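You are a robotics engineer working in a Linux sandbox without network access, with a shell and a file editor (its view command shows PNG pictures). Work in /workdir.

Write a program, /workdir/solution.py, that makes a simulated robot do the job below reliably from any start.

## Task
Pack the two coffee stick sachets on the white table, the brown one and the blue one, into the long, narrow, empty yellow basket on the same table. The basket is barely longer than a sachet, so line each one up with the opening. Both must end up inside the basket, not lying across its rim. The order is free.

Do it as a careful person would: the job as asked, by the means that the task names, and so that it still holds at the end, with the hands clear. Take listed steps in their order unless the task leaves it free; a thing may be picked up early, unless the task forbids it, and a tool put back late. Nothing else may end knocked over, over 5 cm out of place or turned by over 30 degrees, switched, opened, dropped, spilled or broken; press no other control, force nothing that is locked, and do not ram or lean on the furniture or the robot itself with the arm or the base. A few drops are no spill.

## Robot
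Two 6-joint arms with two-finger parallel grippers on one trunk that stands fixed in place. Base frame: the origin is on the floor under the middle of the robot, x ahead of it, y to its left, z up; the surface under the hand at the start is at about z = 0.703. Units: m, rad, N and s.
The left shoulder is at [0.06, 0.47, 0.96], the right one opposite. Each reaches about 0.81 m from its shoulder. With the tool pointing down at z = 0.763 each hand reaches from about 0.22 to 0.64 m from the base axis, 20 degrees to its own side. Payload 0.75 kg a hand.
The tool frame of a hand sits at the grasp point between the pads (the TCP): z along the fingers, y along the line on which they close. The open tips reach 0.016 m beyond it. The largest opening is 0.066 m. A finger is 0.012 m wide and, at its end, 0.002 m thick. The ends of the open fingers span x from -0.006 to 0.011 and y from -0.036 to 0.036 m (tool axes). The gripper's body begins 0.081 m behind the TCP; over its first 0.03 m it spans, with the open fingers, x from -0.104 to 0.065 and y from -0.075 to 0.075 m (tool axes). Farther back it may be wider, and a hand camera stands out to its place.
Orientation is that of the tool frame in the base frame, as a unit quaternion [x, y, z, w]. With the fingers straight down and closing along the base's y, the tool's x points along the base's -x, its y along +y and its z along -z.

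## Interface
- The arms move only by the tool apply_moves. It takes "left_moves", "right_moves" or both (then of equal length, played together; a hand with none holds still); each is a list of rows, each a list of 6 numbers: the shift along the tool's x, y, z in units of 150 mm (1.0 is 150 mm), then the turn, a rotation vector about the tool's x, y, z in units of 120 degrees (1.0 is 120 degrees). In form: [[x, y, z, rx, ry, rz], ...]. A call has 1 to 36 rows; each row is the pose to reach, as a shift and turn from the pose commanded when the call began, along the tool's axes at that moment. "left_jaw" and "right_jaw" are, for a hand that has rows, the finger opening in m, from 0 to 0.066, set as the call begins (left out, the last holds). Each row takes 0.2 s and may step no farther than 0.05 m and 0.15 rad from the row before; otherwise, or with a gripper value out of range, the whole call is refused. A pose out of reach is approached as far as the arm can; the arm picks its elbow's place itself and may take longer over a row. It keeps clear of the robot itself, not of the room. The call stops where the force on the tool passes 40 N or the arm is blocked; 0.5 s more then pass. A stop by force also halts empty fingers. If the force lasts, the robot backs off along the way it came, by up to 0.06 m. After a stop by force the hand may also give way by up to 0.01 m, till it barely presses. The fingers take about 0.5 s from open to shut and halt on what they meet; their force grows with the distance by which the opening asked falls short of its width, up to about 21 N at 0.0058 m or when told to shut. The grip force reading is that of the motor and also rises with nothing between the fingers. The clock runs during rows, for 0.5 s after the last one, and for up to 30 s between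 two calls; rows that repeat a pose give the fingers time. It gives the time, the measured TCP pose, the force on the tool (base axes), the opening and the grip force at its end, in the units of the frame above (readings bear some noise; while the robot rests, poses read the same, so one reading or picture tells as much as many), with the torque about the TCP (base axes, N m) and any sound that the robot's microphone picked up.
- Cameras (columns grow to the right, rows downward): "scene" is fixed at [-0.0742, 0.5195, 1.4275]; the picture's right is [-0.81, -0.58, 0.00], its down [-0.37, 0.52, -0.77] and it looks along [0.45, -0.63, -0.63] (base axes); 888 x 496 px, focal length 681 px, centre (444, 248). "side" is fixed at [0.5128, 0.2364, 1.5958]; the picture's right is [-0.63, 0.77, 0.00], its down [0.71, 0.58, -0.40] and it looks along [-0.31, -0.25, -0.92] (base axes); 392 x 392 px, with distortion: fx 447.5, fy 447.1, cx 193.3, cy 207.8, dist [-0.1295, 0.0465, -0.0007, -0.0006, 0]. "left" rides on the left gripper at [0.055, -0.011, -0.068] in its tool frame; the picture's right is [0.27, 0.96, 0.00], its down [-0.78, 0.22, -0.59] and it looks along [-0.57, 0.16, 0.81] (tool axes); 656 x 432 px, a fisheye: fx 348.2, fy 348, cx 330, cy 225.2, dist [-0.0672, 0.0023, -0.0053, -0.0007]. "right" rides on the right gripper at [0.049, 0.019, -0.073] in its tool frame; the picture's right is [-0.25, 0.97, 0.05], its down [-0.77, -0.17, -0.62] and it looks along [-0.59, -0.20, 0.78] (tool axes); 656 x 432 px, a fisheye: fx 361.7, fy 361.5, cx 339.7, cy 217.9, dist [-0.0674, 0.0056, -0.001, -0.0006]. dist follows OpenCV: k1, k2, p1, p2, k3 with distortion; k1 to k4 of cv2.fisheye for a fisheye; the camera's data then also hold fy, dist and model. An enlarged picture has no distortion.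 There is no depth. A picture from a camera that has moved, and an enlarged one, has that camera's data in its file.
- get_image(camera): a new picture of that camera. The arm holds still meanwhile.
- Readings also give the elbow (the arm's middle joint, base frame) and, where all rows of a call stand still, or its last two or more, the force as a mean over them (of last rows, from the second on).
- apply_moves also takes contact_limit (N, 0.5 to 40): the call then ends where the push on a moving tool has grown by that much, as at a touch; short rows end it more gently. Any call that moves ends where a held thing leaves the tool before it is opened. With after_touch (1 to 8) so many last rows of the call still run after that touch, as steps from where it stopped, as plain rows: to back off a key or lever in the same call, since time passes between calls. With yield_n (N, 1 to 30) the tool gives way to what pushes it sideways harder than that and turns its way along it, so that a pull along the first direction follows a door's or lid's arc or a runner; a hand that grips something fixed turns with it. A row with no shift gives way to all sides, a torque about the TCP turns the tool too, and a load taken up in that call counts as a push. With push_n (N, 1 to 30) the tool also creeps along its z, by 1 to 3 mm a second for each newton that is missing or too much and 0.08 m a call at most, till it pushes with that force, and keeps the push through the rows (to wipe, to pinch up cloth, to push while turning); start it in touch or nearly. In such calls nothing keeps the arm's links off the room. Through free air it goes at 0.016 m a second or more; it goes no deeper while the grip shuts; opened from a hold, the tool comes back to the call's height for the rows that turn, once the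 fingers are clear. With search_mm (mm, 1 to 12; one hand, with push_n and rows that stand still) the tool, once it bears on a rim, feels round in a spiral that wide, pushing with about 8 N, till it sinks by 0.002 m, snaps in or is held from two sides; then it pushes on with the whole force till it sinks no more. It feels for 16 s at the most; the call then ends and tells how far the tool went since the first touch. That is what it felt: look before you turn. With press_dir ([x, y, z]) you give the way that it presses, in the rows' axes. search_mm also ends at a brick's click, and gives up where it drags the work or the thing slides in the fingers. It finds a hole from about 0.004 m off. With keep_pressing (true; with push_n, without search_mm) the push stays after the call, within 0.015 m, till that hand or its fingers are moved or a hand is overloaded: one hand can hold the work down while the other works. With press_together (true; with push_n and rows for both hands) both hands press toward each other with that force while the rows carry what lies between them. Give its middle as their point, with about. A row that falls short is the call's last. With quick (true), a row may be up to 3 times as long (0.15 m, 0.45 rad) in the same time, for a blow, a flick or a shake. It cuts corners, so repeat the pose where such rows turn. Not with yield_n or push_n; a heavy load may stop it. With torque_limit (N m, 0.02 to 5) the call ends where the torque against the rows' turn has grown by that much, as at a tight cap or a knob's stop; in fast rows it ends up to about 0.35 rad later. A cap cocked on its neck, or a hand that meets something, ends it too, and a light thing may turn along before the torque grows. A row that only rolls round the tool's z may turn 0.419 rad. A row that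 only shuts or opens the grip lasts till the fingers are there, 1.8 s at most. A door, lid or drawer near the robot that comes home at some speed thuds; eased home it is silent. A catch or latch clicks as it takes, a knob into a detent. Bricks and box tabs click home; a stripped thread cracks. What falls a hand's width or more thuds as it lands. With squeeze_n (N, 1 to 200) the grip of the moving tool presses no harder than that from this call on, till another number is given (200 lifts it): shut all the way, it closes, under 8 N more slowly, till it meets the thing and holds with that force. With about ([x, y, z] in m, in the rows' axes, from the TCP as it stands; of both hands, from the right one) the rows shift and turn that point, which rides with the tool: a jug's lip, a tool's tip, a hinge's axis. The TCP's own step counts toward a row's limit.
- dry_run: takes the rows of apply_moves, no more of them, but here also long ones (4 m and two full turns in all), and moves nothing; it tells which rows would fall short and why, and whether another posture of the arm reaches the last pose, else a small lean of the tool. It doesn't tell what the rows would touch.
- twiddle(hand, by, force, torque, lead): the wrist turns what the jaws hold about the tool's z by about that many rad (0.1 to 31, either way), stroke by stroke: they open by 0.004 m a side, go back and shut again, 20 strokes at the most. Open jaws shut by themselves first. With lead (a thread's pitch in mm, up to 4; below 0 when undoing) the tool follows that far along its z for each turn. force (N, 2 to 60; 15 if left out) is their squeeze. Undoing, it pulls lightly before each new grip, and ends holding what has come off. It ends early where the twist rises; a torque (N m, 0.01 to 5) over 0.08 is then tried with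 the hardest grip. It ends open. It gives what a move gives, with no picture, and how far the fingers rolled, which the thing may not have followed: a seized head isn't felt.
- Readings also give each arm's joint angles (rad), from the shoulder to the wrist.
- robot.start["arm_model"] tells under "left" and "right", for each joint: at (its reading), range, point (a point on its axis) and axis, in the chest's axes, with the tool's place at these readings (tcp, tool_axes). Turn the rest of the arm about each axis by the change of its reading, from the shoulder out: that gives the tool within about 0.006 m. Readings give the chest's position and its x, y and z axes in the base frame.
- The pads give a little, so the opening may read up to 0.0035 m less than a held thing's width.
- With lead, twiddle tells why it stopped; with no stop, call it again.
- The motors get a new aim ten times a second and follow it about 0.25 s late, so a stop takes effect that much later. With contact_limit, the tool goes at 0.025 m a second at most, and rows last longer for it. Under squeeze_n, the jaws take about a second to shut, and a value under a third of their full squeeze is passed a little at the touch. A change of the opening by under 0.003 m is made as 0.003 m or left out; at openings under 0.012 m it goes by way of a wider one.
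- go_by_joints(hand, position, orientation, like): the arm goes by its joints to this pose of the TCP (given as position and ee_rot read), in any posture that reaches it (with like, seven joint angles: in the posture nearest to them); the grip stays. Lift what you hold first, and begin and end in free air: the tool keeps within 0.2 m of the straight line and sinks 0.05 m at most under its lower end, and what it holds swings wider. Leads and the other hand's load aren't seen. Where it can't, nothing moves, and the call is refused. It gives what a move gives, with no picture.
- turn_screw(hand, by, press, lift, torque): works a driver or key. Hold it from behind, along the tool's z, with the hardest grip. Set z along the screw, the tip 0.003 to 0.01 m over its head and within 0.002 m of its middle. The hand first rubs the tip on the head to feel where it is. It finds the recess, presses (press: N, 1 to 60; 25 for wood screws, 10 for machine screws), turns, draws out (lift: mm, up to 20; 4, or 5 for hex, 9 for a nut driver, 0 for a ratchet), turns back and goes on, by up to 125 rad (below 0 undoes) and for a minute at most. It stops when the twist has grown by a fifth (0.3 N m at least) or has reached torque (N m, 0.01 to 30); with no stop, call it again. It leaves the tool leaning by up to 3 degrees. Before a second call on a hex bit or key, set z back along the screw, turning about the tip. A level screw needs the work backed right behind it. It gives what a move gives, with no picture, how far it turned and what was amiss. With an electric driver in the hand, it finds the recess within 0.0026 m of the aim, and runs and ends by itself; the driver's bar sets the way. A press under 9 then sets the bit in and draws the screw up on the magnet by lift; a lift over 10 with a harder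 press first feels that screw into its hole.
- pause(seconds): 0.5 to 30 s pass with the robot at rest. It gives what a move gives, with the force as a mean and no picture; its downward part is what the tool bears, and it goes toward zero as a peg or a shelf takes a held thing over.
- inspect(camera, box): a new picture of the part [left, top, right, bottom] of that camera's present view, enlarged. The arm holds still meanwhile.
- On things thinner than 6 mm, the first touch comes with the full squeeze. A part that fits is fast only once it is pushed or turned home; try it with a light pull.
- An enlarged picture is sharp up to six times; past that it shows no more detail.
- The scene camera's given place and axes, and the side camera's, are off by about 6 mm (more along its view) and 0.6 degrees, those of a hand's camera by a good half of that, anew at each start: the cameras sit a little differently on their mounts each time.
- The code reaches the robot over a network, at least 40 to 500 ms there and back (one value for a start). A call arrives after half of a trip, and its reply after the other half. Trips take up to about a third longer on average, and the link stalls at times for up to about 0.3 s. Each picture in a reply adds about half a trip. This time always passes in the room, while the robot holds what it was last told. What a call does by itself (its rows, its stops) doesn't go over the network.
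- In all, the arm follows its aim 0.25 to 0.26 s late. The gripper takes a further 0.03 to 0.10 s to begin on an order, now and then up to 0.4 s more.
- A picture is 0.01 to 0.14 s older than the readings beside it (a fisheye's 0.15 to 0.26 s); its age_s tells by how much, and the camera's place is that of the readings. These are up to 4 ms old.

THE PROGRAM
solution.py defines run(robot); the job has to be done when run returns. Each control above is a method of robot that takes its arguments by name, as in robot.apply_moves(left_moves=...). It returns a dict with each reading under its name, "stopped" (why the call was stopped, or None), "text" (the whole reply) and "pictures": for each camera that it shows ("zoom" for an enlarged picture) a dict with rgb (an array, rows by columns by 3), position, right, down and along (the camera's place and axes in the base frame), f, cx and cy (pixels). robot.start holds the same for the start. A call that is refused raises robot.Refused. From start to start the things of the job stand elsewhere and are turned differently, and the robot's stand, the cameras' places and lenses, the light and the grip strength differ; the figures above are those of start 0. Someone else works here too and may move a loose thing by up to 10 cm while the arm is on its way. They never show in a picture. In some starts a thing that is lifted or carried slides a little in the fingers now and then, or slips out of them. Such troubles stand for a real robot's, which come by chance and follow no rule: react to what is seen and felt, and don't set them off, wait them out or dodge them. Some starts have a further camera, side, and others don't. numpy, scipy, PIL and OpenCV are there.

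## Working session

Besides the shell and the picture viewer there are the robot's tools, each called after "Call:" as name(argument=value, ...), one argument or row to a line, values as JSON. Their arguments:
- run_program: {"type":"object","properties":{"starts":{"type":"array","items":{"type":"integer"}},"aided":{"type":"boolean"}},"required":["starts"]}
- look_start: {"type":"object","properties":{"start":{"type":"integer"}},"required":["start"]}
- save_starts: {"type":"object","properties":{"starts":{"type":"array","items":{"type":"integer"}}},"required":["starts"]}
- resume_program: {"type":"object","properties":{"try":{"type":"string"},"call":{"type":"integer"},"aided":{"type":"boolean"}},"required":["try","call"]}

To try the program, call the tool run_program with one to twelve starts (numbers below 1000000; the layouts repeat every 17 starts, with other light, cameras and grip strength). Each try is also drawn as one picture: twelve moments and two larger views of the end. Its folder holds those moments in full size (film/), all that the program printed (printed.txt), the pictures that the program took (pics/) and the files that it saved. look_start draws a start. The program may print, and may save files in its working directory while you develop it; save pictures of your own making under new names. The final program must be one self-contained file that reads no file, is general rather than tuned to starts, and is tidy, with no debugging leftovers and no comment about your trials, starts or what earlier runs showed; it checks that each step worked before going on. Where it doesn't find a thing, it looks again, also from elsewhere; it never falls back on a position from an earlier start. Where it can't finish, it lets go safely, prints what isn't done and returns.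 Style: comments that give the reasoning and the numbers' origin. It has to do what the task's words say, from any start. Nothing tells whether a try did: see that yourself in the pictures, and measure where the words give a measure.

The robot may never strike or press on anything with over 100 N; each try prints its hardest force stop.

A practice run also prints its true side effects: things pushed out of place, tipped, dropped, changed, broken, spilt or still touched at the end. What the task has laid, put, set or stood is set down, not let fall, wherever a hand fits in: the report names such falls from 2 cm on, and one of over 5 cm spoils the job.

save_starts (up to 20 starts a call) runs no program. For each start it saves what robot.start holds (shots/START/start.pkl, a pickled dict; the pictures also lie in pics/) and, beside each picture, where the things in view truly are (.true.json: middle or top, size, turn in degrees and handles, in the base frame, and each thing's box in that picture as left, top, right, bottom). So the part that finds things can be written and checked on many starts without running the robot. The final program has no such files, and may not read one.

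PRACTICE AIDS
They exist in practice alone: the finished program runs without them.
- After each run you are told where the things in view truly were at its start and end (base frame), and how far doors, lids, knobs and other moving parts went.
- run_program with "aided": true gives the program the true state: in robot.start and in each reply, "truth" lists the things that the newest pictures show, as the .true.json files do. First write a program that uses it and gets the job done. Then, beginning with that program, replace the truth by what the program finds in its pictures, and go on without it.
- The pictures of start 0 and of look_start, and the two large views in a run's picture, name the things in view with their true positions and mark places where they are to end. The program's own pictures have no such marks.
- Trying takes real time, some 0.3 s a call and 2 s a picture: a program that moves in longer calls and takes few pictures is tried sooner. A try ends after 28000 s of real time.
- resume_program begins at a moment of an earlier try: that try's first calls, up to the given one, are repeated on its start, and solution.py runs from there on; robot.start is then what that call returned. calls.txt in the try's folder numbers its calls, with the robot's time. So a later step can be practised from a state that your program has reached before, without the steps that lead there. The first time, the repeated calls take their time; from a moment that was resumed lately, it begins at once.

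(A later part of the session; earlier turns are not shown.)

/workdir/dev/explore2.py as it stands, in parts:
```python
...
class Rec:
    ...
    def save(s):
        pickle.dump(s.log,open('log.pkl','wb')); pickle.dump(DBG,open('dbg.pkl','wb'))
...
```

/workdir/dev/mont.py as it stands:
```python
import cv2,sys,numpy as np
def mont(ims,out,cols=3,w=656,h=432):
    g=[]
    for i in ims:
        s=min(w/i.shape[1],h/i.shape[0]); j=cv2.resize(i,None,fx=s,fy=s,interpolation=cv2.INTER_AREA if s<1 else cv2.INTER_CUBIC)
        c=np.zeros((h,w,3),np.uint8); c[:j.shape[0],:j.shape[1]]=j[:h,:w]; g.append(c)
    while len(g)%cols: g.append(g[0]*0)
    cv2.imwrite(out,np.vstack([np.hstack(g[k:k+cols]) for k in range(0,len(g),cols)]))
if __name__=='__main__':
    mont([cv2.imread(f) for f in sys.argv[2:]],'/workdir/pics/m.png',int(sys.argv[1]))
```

Call:
run_program(
  starts=[85007,85008,85009,85010,85011,85012,85013,85014,85015,85016],
  aided=false,
)

```text
start 85007: the program ran to its end; ended at 134 s after 110 calls; force stops 0; side effects: none; picture: runs/033_start85007/film.png
truly, at the start (base frame, m): coffee stick middle [0.434, 0.095, 0.725], turned 99.0 degrees; yellow basket middle [0.413, -0.016, 0.736], turned -10.0 degrees; coffee stick middle [0.425, 0.149, 0.725], turned 99.0 degrees; green noodle cooker cook key middle [0.452, -0.152, 0.967], slid to -0.0 (shut 0.0, open 0.003); green noodle cooker water key middle [0.449, -0.207, 0.967], slid to -0.0 (shut 0.0, open 0.003); green noodle cooker stop key middle [0.446, -0.262, 0.967], slid to -0.0 (shut 0.0, open 0.003); green noodle cooker middle [0.469, -0.208, 0.835], turned -93.0 degrees; blue plate middle [0.429, 0.122, 0.716], turned -171.0 degrees; bowl lid carton middle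 [0.717, 0.092, 1.091], turned 177.0 degrees; green noodle cooker tank middle [0.615, -0.216, 0.854], turned -93.0 degrees; napkin box middle [0.727, 0.092, 0.851], turned 177.0 degrees; blackout curtain middle [0.465, 0.644, 1.233], its own corners [[0.904, 0.619, 0.056], [0.059, 0.665, 0.051], [0.021, 0.667, 2.417], [0.867, 0.624, 2.423]], 1% lying open; bag with spare napkins middle [0.677, 0.088, 1.291]
truly, at the end (base frame, m): coffee stick middle [0.409, -0.019, 0.714], turned 80.0 degrees; yellow basket middle [0.41, -0.015, 0.736], turned -11.0 degrees; coffee stick middle [0.411, -0.014, 0.722], turned 80.0 degrees; green noodle cooker stop key middle [0.446, -0.262, 0.967], slid to -0.0 (shut 0.0, open 0.003); green noodle cooker water key middle [0.449, -0.207, 0.967], slid to -0.0 (shut 0.0, open 0.003); green noodle cooker cook key middle [0.452, -0.152, 0.967], slid to -0.0 (shut 0.0, open 0.003); blue plate middle [0.429, 0.122, 0.716], turned -171.0 degrees; kettle switch middle [0.461, -0.492, 0.981], turned to 0.0 degrees (shut 0.0, open 14.0); green noodle cooker middle [0.469, -0.208, 0.835], turned -93.0 degrees; electric kettle middle [0.538, -0.476, 1.034], turned -168.0 degrees; black tea box middle [0.432, -0.583, 0.956], turned -176.0 degrees; kettle lid middle [0.56, -0.472, 1.112], turned to -0.0 degrees (shut 0.0, open 82.0); bowl lid carton middle [0.717, 0.092, 1.091], turned 177.0 degrees; kettle base middle [0.563, -0.471, 0.954], turned -168.0 degrees; napkin box middle [0.727, 0.092, 0.851], turned 177.0 degrees
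truly, parts that move: green noodle cooker cook key slides from 0 (shut) to 3 (open) mm: -0 at the start, -0 to -0 on the way, -0 at the end; green noodle cooker water key slides from 0 (shut) to 3 (open) mm: -0 at the start, -0 to -0 on the way, -0 at the end; green noodle cooker stop key slides from 0 (shut) to 3 (open) mm: -0 at the start, -0 to -0 on the way, -0 at the end; kettle switch turns from 0 (shut) to 14 (open) degrees: 0 at the start, 0 to 0 on the way, 0 at the end; kettle lid turns from 0 (shut) to 82 (open) degrees: -0 at the start, -0 to -0 on the way, -0 at the end
Both sachets lie in the basket.

start 85008: the program ran to its end; ended at 152 s after 113 calls; force stops 0; side effects: none; picture: runs/033_start85008/film.png
truly, at the start (base frame, m): coffee stick middle [0.445, 0.155, 0.728], turned 84.0 degrees; yellow basket middle [0.435, -0.047, 0.739], turned 5.0 degrees; coffee stick middle [0.438, 0.101, 0.728], turned 84.0 degrees; green noodle cooker cook key middle [0.452, -0.167, 0.969], slid to -0.0 (shut 0.0, open 0.003); green noodle cooker water key middle [0.45, -0.222, 0.969], slid to -0.0 (shut 0.0, open 0.003); green noodle cooker stop key middle [0.448, -0.277, 0.969], slid to -0.0 (shut 0.0, open 0.003); green noodle cooker middle [0.47, -0.223, 0.837], turned -92.0 degrees; green noodle cooker tank middle [0.616, -0.229, 0.856], turned -92.0 degrees; blue plate middle [0.442, 0.128, 0.718], turned 174.0 degrees; bowl lid carton middle [0.714, 0.08, 1.097], turned 178.0 degrees; napkin box middle [0.724, 0.08, 0.853], turned 178.0 degrees; bag with spare napkins middle [0.674, 0.076, 1.301]
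truly, at the end (base frame, m): coffee stick middle [0.437, -0.064, 0.717], turned 97.0 degrees; yellow basket middle [0.435, -0.047, 0.739], turned 5.0 degrees; coffee stick middle [0.435, -0.06, 0.725], turned 97.0 degrees; green noodle cooker stop key middle [0.448, -0.277, 0.969], slid to -0.0 (shut 0.0, open 0.003); green noodle cooker water key middle [0.45, -0.222, 0.969], slid to -0.0 (shut 0.0, open 0.003); green noodle cooker cook key middle [0.452, -0.167, 0.969], slid to -0.0 (shut 0.0, open 0.003); blue plate middle [0.442, 0.128, 0.718], turned 174.0 degrees; kettle switch middle [0.466, -0.507, 0.983], turned to 0.0 degrees (shut 0.0, open 14.0); green noodle cooker middle [0.47, -0.223, 0.837], turned -92.0 degrees; bowl lid carton middle [0.714, 0.08, 1.097], turned 178.0 degrees; electric kettle middle [0.542, -0.49, 1.036], turned -167.0 degrees; kettle lid middle [0.564, -0.486, 1.114], turned to -0.0 degrees (shut 0.0, open 82.0); napkin box middle [0.724, 0.08, 0.853], turned 178.0 degrees; black tea box middle [0.443, -0.611, 0.958], turned -166.0 degrees; kettle base middle [0.567, -0.484, 0.956], turned -167.0 degrees
truly, parts that move: green noodle cooker cook key slides from 0 (shut) to 3 (open) mm: -0 at the start, -0 to -0 on the way, -0 at the end; green noodle cooker water key slides from 0 (shut) to 3 (open) mm: -0 at the start, -0 to -0 on the way, -0 at the end; green noodle cooker stop key slides from 0 (shut) to 3 (open) mm: -0 at the start, -0 to -0 on the way, -0 at the end; kettle switch turns from 0 (shut) to 14 (open) degrees: 0 at the start, 0 to 0 on the way, 0 at the end; kettle lid turns from 0 (shut) to 82 (open) degrees: -0 at the start, -0 to -0 on the way, -0 at the end
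Both sachets lie in the basket.

start 85009: the program ran to its end; ended at 194 s after 123 calls; force stops 0; side effects: none; picture: runs/033_start85009/film.png
truly, at the start (base frame, m): coffee stick middle [0.376, 0.26, 0.725], turned 82.0 degrees; yellow basket middle [0.421, 0.071, 0.739], turned 9.0 degrees; coffee stick middle [0.362, 0.249, 0.733], turned -48.0 degrees; green noodle cooker cook key middle [0.439, -0.052, 0.97], slid to -0.0 (shut 0.0, open 0.003); green noodle cooker water key middle [0.446, -0.106, 0.97], slid to -0.0 (shut 0.0, open 0.003); green noodle cooker stop key middle [0.452, -0.161, 0.97], slid to -0.0 (shut 0.0, open 0.003); green noodle cooker middle [0.466, -0.104, 0.838], turned -83.0 degrees; blue plate middle [0.375, 0.253, 0.72], turned 172.0 degrees; bowl lid carton middle [0.661, 0.233, 1.101], turned -173.0 degrees; green noodle cooker tank middle [0.611, -0.087, 0.857], turned -83.0 degrees; napkin box middle [0.671, 0.234, 0.857], turned -173.0 degrees; bag with spare napkins middle [0.622, 0.222, 1.302]; bulk barley tea box middle [0.346, 0.476, 0.569], turned -83.0 degrees
truly, at the end (base frame, m): coffee stick middle [0.416, 0.088, 0.718], turned 107.0 degrees; yellow basket middle [0.419, 0.074, 0.739], turned 9.0 degrees; coffee stick middle [0.421, 0.06, 0.718], turned -75.0 degrees; blue plate middle [0.375, 0.253, 0.72], turned 172.0 degrees; green noodle cooker cook key middle [0.439, -0.052, 0.97], slid to -0.0 (shut 0.0, open 0.003); green noodle cooker stop key middle [0.452, -0.161, 0.97], slid to -0.0 (shut 0.0, open 0.003); green noodle cooker water key middle [0.446, -0.106, 0.97], slid to -0.0 (shut 0.0, open 0.003); kettle switch middle [0.505, -0.386, 0.984], turned to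 0.0 degrees (shut 0.0, open 14.0); bowl lid carton middle [0.661, 0.233, 1.101], turned -173.0 degrees; napkin box middle [0.671, 0.234, 0.857], turned -173.0 degrees; green noodle cooker middle [0.466, -0.104, 0.838], turned -83.0 degrees; black tea box middle [0.492, -0.486, 0.96], turned -176.0 degrees; electric kettle middle [0.578, -0.357, 1.037], turned -158.0 degrees; kettle lid middle [0.599, -0.349, 1.115], turned to -0.0 degrees (shut 0.0, open 82.0); kettle base middle [0.602, -0.348, 0.957], turned -158.0 degrees; green noodle cooker tank middle [0.611, -0.087, 0.857], turned -83.0 degrees
truly, parts that move: green noodle cooker cook key slides from 0 (shut) to 3 (open) mm: -0 at the start, -0 to -0 on the way, -0 at the end; green noodle cooker water key slides from 0 (shut) to 3 (open) mm: -0 at the start, -0 to -0 on the way, -0 at the end; green noodle cooker stop key slides from 0 (shut) to 3 (open) mm: -0 at the start, -0 to -0 on the way, -0 at the end; kettle switch turns from 0 (shut) to 14 (open) degrees: 0 at the start, 0 to 0 on the way, 0 at the end; kettle lid turns from 0 (shut) to 82 (open) degrees: -0 at the start, -0 to -0 on the way, -0 at the end
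Setback: no clear sight of the brown sachet.
Both sachets lie in the basket.

start 85010: the program ran to its end; ended at 136 s after 111 calls; force stops 0; side effects: none; picture: runs/033_start85010/film.png
truly, at the start (base frame, m): coffee stick middle [0.386, 0.129, 0.727], turned -88.0 degrees; yellow basket middle [0.424, -0.044, 0.738], turned 173.0 degrees; coffee stick middle [0.387, 0.075, 0.727], turned -88.0 degrees; green noodle cooker cook key middle [0.386, -0.185, 0.967], slid to -0.0 (shut 0.0, open 0.003); green noodle cooker water key middle [0.383, -0.24, 0.967], slid to -0.0 (shut 0.0, open 0.003); green noodle cooker stop key middle [0.38, -0.295, 0.967], slid to -0.0 (shut 0.0, open 0.003); green noodle cooker middle [0.403, -0.242, 0.835], turned -93.0 degrees; green noodle cooker tank middle [0.549, -0.25, 0.854], turned -93.0 degrees; bowl lid carton middle [0.653, 0.058, 1.081], turned 177.0 degrees; blue plate middle [0.386, 0.102, 0.716], turned -178.0 degrees; bag with spare napkins middle [0.613, 0.054, 1.276]; napkin box middle [0.662, 0.057, 0.849], turned 177.0 degrees; paper cup carton middle [0.696, -0.265, 0.947], turned -93.0 degrees; kettle switch middle [0.394, -0.526, 0.981], turned to 0.0 degrees (shut 0.0, open 14.0); electric kettle middle [0.471, -0.51, 1.034], turned -168.0 degrees; blackout curtain middle [0.402, 0.611, 1.233], its own corners [[0.841, 0.584, 0.056], [-0.003, 0.633, 0.051], [-0.041, 0.635, 2.416], [0.805, 0.589, 2.423]], 1% lying open
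truly, at the end (base frame, m): coffee stick middle [0.424, -0.047, 0.715], turned -91.0 degrees; yellow basket middle [0.423, -0.044, 0.738], turned 173.0 degrees; coffee stick middle [0.425, -0.04, 0.723], turned -96.0 degrees; green noodle cooker water key middle [0.383, -0.24, 0.967], slid to -0.0 (shut 0.0, open 0.003); green noodle cooker stop key middle [0.38, -0.295, 0.967], slid to -0.0 (shut 0.0, open 0.003); green noodle cooker cook key middle [0.386, -0.185, 0.967], slid to -0.0 (shut 0.0, open 0.003); blue plate middle [0.386, 0.102, 0.716], turned -178.0 degrees; green noodle cooker middle [0.403, -0.242, 0.835], turned -93.0 degrees; bowl lid carton middle [0.653, 0.058, 1.081], turned 177.0 degrees; electric kettle middle [0.471, -0.51, 1.034], turned -168.0 degrees; kettle lid middle [0.493, -0.506, 1.112], turned to -0.0 degrees (shut 0.0, open 82.0); napkin box middle [0.662, 0.057, 0.849], turned 177.0 degrees; kettle base middle [0.496, -0.505, 0.954], turned -168.0 degrees; green noodle cooker tank middle [0.549, -0.25, 0.854], turned -93.0 degrees; black tea box middle [0.363, -0.624, 0.956], turned -168.0 degrees; bag with spare napkins middle [0.613, 0.054, 1.276]
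truly, parts that move: green noodle cooker cook key slides from 0 (shut) to 3 (open) mm: -0 at the start, -0 to -0 on the way, -0 at the end; green noodle cooker water key slides from 0 (shut) to 3 (open) mm: -0 at the start, -0 to -0 on the way, -0 at the end; green noodle cooker stop key slides from 0 (shut) to 3 (open) mm: -0 at the start, -0 to -0 on the way, -0 at the end; kettle switch turns from 0 (shut) to 14 (open) degrees: 0 at the start, 0 to 0 on the way, 0 at the end; kettle lid turns from 0 (shut) to 82 (open) degrees: -0 at the start, -0 to -0 on the way, -0 at the end
Both sachets lie in the basket.

start 85011: the program ran to its end; ended at 139 s after 116 calls; force stops 0; side effects: none; picture: runs/033_start85011/film.png
truly, at the start (base frame, m): coffee stick middle [0.41, 0.177, 0.717], turned 100.0 degrees; yellow basket middle [0.388, -0.008, 0.723], turned 160.0 degrees; coffee stick middle [0.41, 0.178, 0.71], turned -83.0 degrees; green noodle cooker cook key middle [0.405, -0.133, 0.954], slid to -0.0 (shut 0.0, open 0.003); green noodle cooker water key middle [0.4, -0.188, 0.954], slid to -0.0 (shut 0.0, open 0.003); green noodle cooker stop key middle [0.395, -0.243, 0.954], slid to -0.0 (shut 0.0, open 0.003); green noodle cooker middle [0.42, -0.19, 0.822], turned -95.0 degrees; green noodle cooker tank middle [0.566, -0.203, 0.842], turned -95.0 degrees; bowl lid carton middle [0.679, 0.101, 1.088], turned 175.0 degrees; blue plate middle [0.411, 0.17, 0.704], turned -173.0 degrees; bag with spare napkins middle [0.639, 0.098, 1.294]; kettle switch middle [0.402, -0.474, 0.968], turned to 0.0 degrees (shut 0.0, open 14.0); paper cup carton middle [0.712, -0.223, 0.944], turned -95.0 degrees; electric kettle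 middle [0.479, -0.46, 1.021], turned -170.0 degrees; napkin box middle [0.689, 0.1, 0.84], turned 175.0 degrees; kettle lid middle [0.501, -0.457, 1.1], turned to -0.0 degrees (shut 0.0, open 82.0)
truly, at the end (base frame, m): coffee stick middle [0.386, -0.014, 0.702], turned 72.0 degrees; yellow basket middle [0.388, -0.008, 0.723], turned 160.0 degrees; coffee stick middle [0.387, -0.016, 0.71], turned -111.0 degrees; green noodle cooker stop key middle [0.395, -0.243, 0.954], slid to -0.0 (shut 0.0, open 0.003); green noodle cooker water key middle [0.4, -0.188, 0.954], slid to -0.0 (shut 0.0, open 0.003); green noodle cooker cook key middle [0.405, -0.133, 0.954], slid to -0.0 (shut 0.0, open 0.003); blue plate middle [0.411, 0.17, 0.704], turned -174.0 degrees; kettle switch middle [0.402, -0.474, 0.968], turned to 0.0 degrees (shut 0.0, open 14.0); kettle lid middle [0.501, -0.457, 1.1], turned to -0.0 degrees (shut 0.0, open 82.0); electric kettle middle [0.479, -0.46, 1.021], turned -170.0 degrees; green noodle cooker middle [0.42, -0.19, 0.822], turned -95.0 degrees; black tea box middle [0.382, -0.568, 0.944], turned 158.0 degrees; bowl lid carton middle [0.679, 0.101, 1.088], turned 175.0 degrees; kettle base middle [0.504, -0.456, 0.942], turned -170.0 degrees; napkin box middle [0.689, 0.1, 0.84], turned 175.0 degrees; green noodle cooker tank middle [0.566, -0.203, 0.842], turned -95.0 degrees
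truly, parts that move: green noodle cooker cook key slides from 0 (shut) to 3 (open) mm: -0 at the start, -0 to -0 on the way, -0 at the end; green noodle cooker water key slides from 0 (shut) to 3 (open) mm: -0 at the start, -0 to -0 on the way, -0 at the end; green noodle cooker stop key slides from 0 (shut) to 3 (open) mm: -0 at the start, -0 to -0 on the way, -0 at the end; kettle switch turns from 0 (shut) to 14 (open) degrees: 0 at the start, 0 to 0 on the way, 0 at the end; kettle lid turns from 0 (shut) to 82 (open) degrees: -0 at the start, -0 to -0 on the way, -0 at the end
Both sachets lie in the basket.

start 85012: the program ran to its end; ended at 165 s after 109 calls; force stops 0; side effects: none; picture: runs/033_start85012/film.png
truly, at the start (base frame, m): coffee stick middle [0.395, 0.166, 0.727], turned -101.0 degrees; yellow basket middle [0.361, 0.029, 0.735], turned -177.0 degrees; coffee stick middle [0.398, 0.182, 0.723], turned -101.0 degrees; green noodle cooker cook key middle [0.404, -0.108, 0.967], slid to -0.0 (shut 0.0, open 0.003); green noodle cooker water key middle [0.402, -0.163, 0.967], slid to -0.0 (shut 0.0, open 0.003); green noodle cooker stop key middle [0.401, -0.218, 0.967], slid to -0.0 (shut 0.0, open 0.003); green noodle cooker middle [0.422, -0.163, 0.835], turned -92.0 degrees; green noodle cooker tank middle [0.568, -0.168, 0.854], turned -92.0 degrees; blue plate middle [0.397, 0.175, 0.716], turned 169.0 degrees; blackout curtain middle [0.404, 0.689, 1.233], its own corners [[0.843, 0.671, 0.056], [-0.002, 0.703, 0.051], [-0.04, 0.704, 2.417], [0.807, 0.676, 2.423]], 1% lying open; bowl lid carton middle [0.665, 0.141, 1.103], turned 178.0 degrees; napkin box middle [0.676, 0.141, 0.854], turned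 178.0 degrees; paper cup carton middle [0.716, -0.181, 0.968], turned -92.0 degrees; green noodle cooker cord middle [0.709, -0.047, 0.72]; kettle switch middle [0.42, -0.448, 0.981], turned to 0.0 degrees (shut 0.0, open 14.0)
truly, at the end (base frame, m): coffee stick middle [0.362, 0.026, 0.714], turned -85.0 degrees; yellow basket middle [0.362, 0.029, 0.735], turned -177.0 degrees; coffee stick middle [0.362, 0.03, 0.722], turned -87.0 degrees; green noodle cooker stop key middle [0.401, -0.218, 0.967], slid to -0.0 (shut 0.0, open 0.003); green noodle cooker water key middle [0.402, -0.163, 0.967], slid to -0.0 (shut 0.0, open 0.003); green noodle cooker cook key middle [0.404, -0.108, 0.967], slid to -0.0 (shut 0.0, open 0.003); blue plate middle [0.396, 0.175, 0.716], turned 169.0 degrees; kettle switch middle [0.42, -0.448, 0.981], turned to 0.0 degrees (shut 0.0, open 14.0); black tea box middle [0.382, -0.53, 0.957], turned 178.0 degrees; electric kettle middle [0.496, -0.43, 1.034], turned -167.0 degrees; kettle lid middle [0.518, -0.426, 1.112], turned to -0.0 degrees (shut 0.0, open 82.0); bowl lid carton middle [0.665, 0.141, 1.103], turned 178.0 degrees; green noodle cooker middle [0.422, -0.163, 0.835], turned -92.0 degrees; napkin box middle [0.676, 0.141, 0.854], turned 178.0 degrees; kettle base middle [0.521, -0.424, 0.954], turned -167.0 degrees; green noodle cooker tank middle [0.568, -0.168, 0.854], turned -92.0 degrees
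truly, parts that move: green noodle cooker cook key slides from 0 (shut) to 3 (open) mm: -0 at the start, -0 to -0 on the way, -0 at the end; green noodle cooker water key slides from 0 (shut) to 3 (open) mm: -0 at the start, -0 to -0 on the way, -0 at the end; green noodle cooker stop key slides from 0 (shut) to 3 (open) mm: -0 at the start, -0 to -0 on the way, -0 at the end; kettle switch turns from 0 (shut) to 14 (open) degrees: 0 at the start, 0 to 0 on the way, 0 at the end; kettle lid turns from 0 (shut) to 82 (open) degrees: -0 at the start, -0 to -0 on the way, -0 at the end
Both sachets lie in the basket.

start 85013: the program ran to its end; ended at 169 s after 122 calls; force stops 0; side effects: none; picture: runs/033_start85013/film.png
truly, at the start (base frame, m): coffee stick middle [0.362, 0.243, 0.713], turned -110.0 degrees; yellow basket middle [0.405, 0.071, 0.719], turned 1.0 degrees; coffee stick middle [0.361, 0.244, 0.706], turned -96.0 degrees; green noodle cooker cook key middle [0.433, -0.074, 0.95], slid to -0.0 (shut 0.0, open 0.003); green noodle cooker water key middle [0.438, -0.128, 0.95], slid to -0.0 (shut 0.0, open 0.003); green noodle cooker stop key middle [0.444, -0.183, 0.95], slid to -0.0 (shut 0.0, open 0.003); green noodle cooker middle [0.458, -0.126, 0.819], turned -84.0 degrees; blue plate middle [0.361, 0.237, 0.7], turned 174.0 degrees; green noodle cooker tank middle [0.603, -0.112, 0.838], turned -84.0 degrees; blackout curtain middle [0.325, 0.716, 1.217], its own corners [[0.762, 0.757, 0.039], [-0.08, 0.675, 0.035], [-0.117, 0.671, 2.4], [0.726, 0.757, 2.407]], 1% lying open; bowl lid carton middle [0.658, 0.208, 1.1], turned -174.0 degrees; napkin box middle [0.668, 0.209, 0.844], turned -174.0 degrees
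truly, at the end (base frame, m): coffee stick middle [0.405, 0.071, 0.698], turned -89.0 degrees; yellow basket middle [0.405, 0.071, 0.719], turned 1.0 degrees; coffee stick middle [0.406, 0.069, 0.705], turned -89.0 degrees; green noodle cooker stop key middle [0.444, -0.183, 0.95], slid to -0.0 (shut 0.0, open 0.003); blue plate middle [0.36, 0.237, 0.7], turned 174.0 degrees; green noodle cooker water key middle [0.438, -0.128, 0.95], slid to -0.0 (shut 0.0, open 0.003); green noodle cooker cook key middle [0.433, -0.074, 0.95], slid to -0.0 (shut 0.0, open 0.003); bowl lid carton middle [0.658, 0.208, 1.1], turned -174.0 degrees; kettle switch middle [0.494, -0.408, 0.964], turned to 0.0 degrees (shut 0.0, open 14.0); napkin box middle [0.668, 0.209, 0.844], turned -174.0 degrees; black tea box middle [0.468, -0.495, 0.94], turned -174.0 degrees; kettle lid middle [0.588, -0.373, 1.096], turned to -0.0 degrees (shut 0.0, open 82.0); electric kettle middle [0.567, -0.381, 1.017], turned -159.0 degrees; green noodle cooker middle [0.458, -0.126, 0.819], turned -84.0 degrees; bag with spare napkins middle [0.61, 0.196, 1.306]; kettle base middle [0.591, -0.372, 0.938], turned -159.0 degrees
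truly, parts that move: green noodle cooker cook key slides from 0 (shut) to 3 (open) mm: -0 at the start, -0 to -0 on the way, -0 at the end; green noodle cooker water key slides from 0 (shut) to 3 (open) mm: -0 at the start, -0 to -0 on the way, -0 at the end; green noodle cooker stop key slides from 0 (shut) to 3 (open) mm: -0 at the start, -0 to -0 on the way, -0 at the end; kettle switch turns from 0 (shut) to 14 (open) degrees: 0 at the start, 0 to 0 on the way, 0 at the end; kettle lid turns from 0 (shut) to 82 (open) degrees: -0 at the start, -0 to -0 on the way, -0 at the end
Both sachets lie in the basket.

start 85014: the program ran to its end; ended at 141 s after 114 calls; force stops 0; side effects: none; picture: runs/033_start85014/film.png
truly, at the start (base frame, m): coffee stick middle [0.349, 0.2, 0.715], turned -92.0 degrees; yellow basket middle [0.368, 0.028, 0.724], turned -174.0 degrees; coffee stick middle [0.349, 0.215, 0.709], turned -43.0 degrees; green noodle cooker cook key middle [0.373, -0.1, 0.955], slid to -0.0 (shut 0.0, open 0.003); green noodle cooker water key middle [0.373, -0.155, 0.955], slid to -0.0 (shut 0.0, open 0.003); green noodle cooker stop key middle [0.374, -0.21, 0.955], slid to -0.0 (shut 0.0, open 0.003); green noodle cooker middle [0.393, -0.155, 0.823], turned -90.0 degrees; blue plate middle [0.348, 0.207, 0.705], turned -170.0 degrees; green noodle cooker tank middle [0.539, -0.154, 0.842], turned -90.0 degrees; bowl lid carton middle [0.625, 0.158, 1.095], turned -180.0 degrees; blackout curtain middle [0.343, 0.696, 1.221], its own corners [[0.783, 0.695, 0.044], [-0.063, 0.695, 0.039], [-0.101, 0.695, 2.405], [0.746, 0.698, 2.411]], 1% lying open; bag with spare napkins middle [0.585, 0.152, 1.292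]; napkin box middle [0.635, 0.158, 0.848], turned -180.0 degrees; paper cup carton middle [0.687, -0.162, 0.947], turned -90.0 degrees
truly, at the end (base frame, m): coffee stick middle [0.371, 0.01, 0.703], turned -82.0 degrees; yellow basket middle [0.368, 0.028, 0.724], turned -174.0 degrees; coffee stick middle [0.368, 0.036, 0.709], turned -82.0 degrees; green noodle cooker stop key middle [0.374, -0.21, 0.955], slid to -0.0 (shut 0.0, open 0.003); green noodle cooker water key middle [0.373, -0.155, 0.955], slid to -0.0 (shut 0.0, open 0.003); green noodle cooker cook key middle [0.373, -0.1, 0.955], slid to -0.0 (shut 0.0, open 0.003); blue plate middle [0.348, 0.207, 0.705], turned -170.0 degrees; kettle switch middle [0.401, -0.439, 0.969], turned to 0.0 degrees (shut 0.0, open 14.0); bowl lid carton middle [0.625, 0.158, 1.095], turned -180.0 degrees; kettle lid middle [0.498, -0.414, 1.1], turned to -0.0 degrees (shut 0.0, open 82.0); electric kettle middle [0.477, -0.419, 1.022], turned -165.0 degrees; black tea box middle [0.367, -0.522, 0.946], turned 0.0 degrees; napkin box middle [0.635, 0.158, 0.848], turned -180.0 degrees; green noodle cooker middle [0.393, -0.155, 0.823], turned -90.0 degrees; kettle base middle [0.502, -0.412, 0.942], turned -165.0 degrees; bag with spare napkins middle [0.585, 0.152, 1.292]
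truly, parts that move: green noodle cooker cook key slides from 0 (shut) to 3 (open) mm: -0 at the start, -0 to -0 on the way, -0 at the end; green noodle cooker water key slides from 0 (shut) to 3 (open) mm: -0 at the start, -0 to -0 on the way, -0 at the end; green noodle cooker stop key slides from 0 (shut) to 3 (open) mm: -0 at the start, -0 to -0 on the way, -0 at the end; kettle switch turns from 0 (shut) to 14 (open) degrees: 0 at the start, 0 to 0 on the way, 0 at the end; kettle lid turns from 0 (shut) to 82 (open) degrees: -0 at the start, -0 to -0 on the way, -0 at the end
Both sachets lie in the basket.

start 85015: the program ran to its end; ended at 173 s after 120 calls; force stops 0; side effects: none; picture: runs/033_start85015/film.png
truly, at the start (base frame, m): coffee stick middle [0.438, 0.096, 0.717], turned -101.0 degrees; yellow basket middle [0.505, -0.058, 0.73], turned -166.0 degrees; coffee stick middle [0.442, 0.117, 0.712], turned -101.0 degrees; green noodle cooker cook key middle [0.457, -0.177, 0.962], slid to -0.0 (shut 0.0, open 0.003); green noodle cooker water key middle [0.457, -0.232, 0.962], slid to -0.0 (shut 0.0, open 0.003); green noodle cooker stop key middle [0.457, -0.287, 0.962], slid to -0.0 (shut 0.0, open 0.003); blue plate middle [0.441, 0.115, 0.713], turned 169.0 degrees; green noodle cooker middle [0.477, -0.232, 0.831], turned -90.0 degrees; green noodle cooker tank middle [0.623, -0.232, 0.85], turned -90.0 degrees; bowl lid carton middle [0.711, 0.081, 1.075], turned 180.0 degrees; napkin box middle [0.72, 0.081, 0.839], turned 180.0 degrees; bag with spare napkins middle [0.67, 0.074, 1.277]
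truly, at the end (base frame, m): coffee stick middle [0.506, -0.073, 0.71], turned -78.0 degrees; yellow basket middle [0.503, -0.058, 0.73], turned -166.0 degrees; coffee stick middle [0.509, -0.076, 0.717], turned -77.0 degrees; green noodle cooker water key middle [0.457, -0.232, 0.962], slid to -0.0 (shut 0.0, open 0.003); green noodle cooker stop key middle [0.457, -0.287, 0.962], slid to -0.0 (shut 0.0, open 0.003); green noodle cooker cook key middle [0.457, -0.177, 0.962], slid to -0.0 (shut 0.0, open 0.003); blue plate middle [0.441, 0.116, 0.713], turned 167.0 degrees; green noodle cooker middle [0.477, -0.232, 0.831], turned -90.0 degrees; bowl lid carton middle [0.711, 0.081, 1.075], turned 180.0 degrees; napkin box middle [0.72, 0.081, 0.839], turned 180.0 degrees; electric kettle middle [0.559, -0.496, 1.029], turned -165.0 degrees; kettle lid middle [0.581, -0.491, 1.108], turned to -0.0 degrees (shut 0.0, open 82.0)
truly, parts that move: green noodle cooker cook key slides from 0 (shut) to 3 (open) mm: -0 at the start, -0 to -0 on the way, -0 at the end; green noodle cooker water key slides from 0 (shut) to 3 (open) mm: -0 at the start, -0 to -0 on the way, -0 at the end; green noodle cooker stop key slides from 0 (shut) to 3 (open) mm: -0 at the start, -0 to -0 on the way, -0 at the end; kettle switch turns from 0 (shut) to 14 (open) degrees: 0 at the start, 0 to 0 on the way, 0 at the end; kettle lid turns from 0 (shut) to 82 (open) degrees: -0 at the start, -0 to -0 on the way, -0 at the end
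Both sachets lie in the basket.

start 85016: the program ran to its end; ended at 158 s after 115 calls; force stops 0; side effects: none; picture: runs/033_start85016/film.png
truly, at the start (base frame, m): coffee stick middle [0.366, 0.181, 0.728], turned 87.0 degrees; yellow basket middle [0.471, 0.022, 0.734], turned 20.0 degrees; coffee stick middle [0.375, 0.167, 0.722], turned -18.0 degrees; green noodle cooker cook key middle [0.428, -0.103, 0.965], slid to -0.0 (shut 0.0, open 0.003); green noodle cooker water key middle [0.434, -0.157, 0.965], slid to -0.0 (shut 0.0, open 0.003); green noodle cooker stop key middle [0.439, -0.212, 0.965], slid to -0.0 (shut 0.0, open 0.003); green noodle cooker middle [0.454, -0.155, 0.834], turned -84.0 degrees; bowl lid carton middle [0.653, 0.179, 1.089], turned -174.0 degrees; green noodle cooker tank middle [0.599, -0.141, 0.853], turned -84.0 degrees; napkin box middle [0.663, 0.18, 0.849], turned -174.0 degrees; blue plate middle [0.367, 0.175, 0.715], turned 178.0 degrees; bag with spare napkins middle [0.615, 0.169, 1.289]; paper cup carton middle [0.746, -0.133, 0.941], turned -84.0 degrees; electric kettle middle [0.562, -0.41, 1.032], turned -159.0 degrees; kettle base middle [0.586, -0.401, 0.953], turned -159.0 degrees; bulk barley tea box middle [0.357, 0.443, 0.565], turned -81.0 degrees
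truly, at the end (base frame, m): coffee stick middle [0.479, 0.005, 0.713], turned 107.0 degrees; yellow basket middle [0.473, 0.023, 0.734], turned 20.0 degrees; coffee stick middle [0.476, 0.015, 0.721], turned -81.0 degrees; green noodle cooker stop key middle [0.439, -0.212, 0.965], slid to -0.0 (shut 0.0, open 0.003); blue plate middle [0.366, 0.177, 0.715], turned 179.0 degrees; green noodle cooker water key middle [0.434, -0.157, 0.965], slid to -0.0 (shut 0.0, open 0.003); green noodle cooker cook key middle [0.428, -0.103, 0.965], slid to -0.0 (shut 0.0, open 0.003); bowl lid carton middle [0.653, 0.179, 1.089], turned -174.0 degrees; kettle switch middle [0.489, -0.438, 0.979], turned to 0.0 degrees (shut 0.0, open 14.0); napkin box middle [0.663, 0.18, 0.849], turned -174.0 degrees; black tea box middle [0.463, -0.524, 0.956], turned -174.0 degrees; green noodle cooker middle [0.454, -0.155, 0.834], turned -84.0 degrees; electric kettle middle [0.562, -0.41, 1.032], turned -159.0 degrees; kettle lid middle [0.583, -0.403, 1.111], turned to -0.0 degrees (shut 0.0, open 82.0); bag with spare napkins middle [0.615, 0.169, 1.289]; kettle base middle [0.586, -0.401, 0.953], turned -159.0 degrees
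truly, parts that move: green noodle cooker cook key slides from 0 (shut) to 3 (open) mm: -0 at the start, -0 to -0 on the way, -0 at the end; green noodle cooker water key slides from 0 (shut) to 3 (open) mm: -0 at the start, -0 to -0 on the way, -0 at the end; green noodle cooker stop key slides from 0 (shut) to 3 (open) mm: -0 at the start, -0 to -0 on the way, -0 at the end; kettle lid turns from 0 (shut) to 82 (open) degrees: -0 at the start, -0 to -0 on the way, -0 at the end; kettle switch turns from 0 (shut) to 14 (open) degrees: 0 at the start, 0 to 0 on the way, 0 at the end
Both sachets lie in the basket.
```

```bash
cd /workdir && cmp solution.py runs/033_start85016/solution.py && echo same; fs=""; for d in runs/032_* runs/033_*; do fs="$fs $(ls $d/pics/*left*.png | tail -1)"; done; python dev/mont.py 6 $fs; python -c "
from PIL import Image; im=Image.open('pics/m.png'); im.resize((1770,583)).save('pics/m_end2.png')"
```

```text
same
```

View /workdir/pics/m_end2.png

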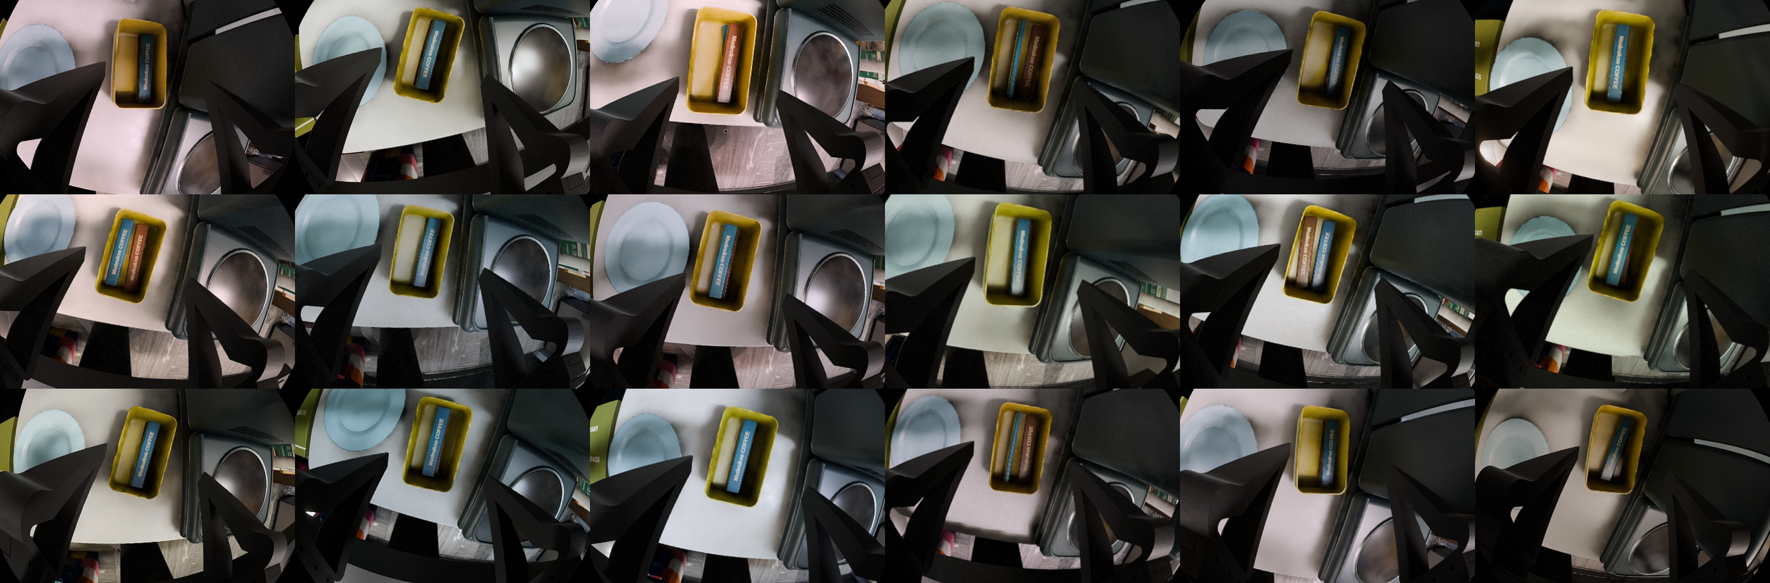

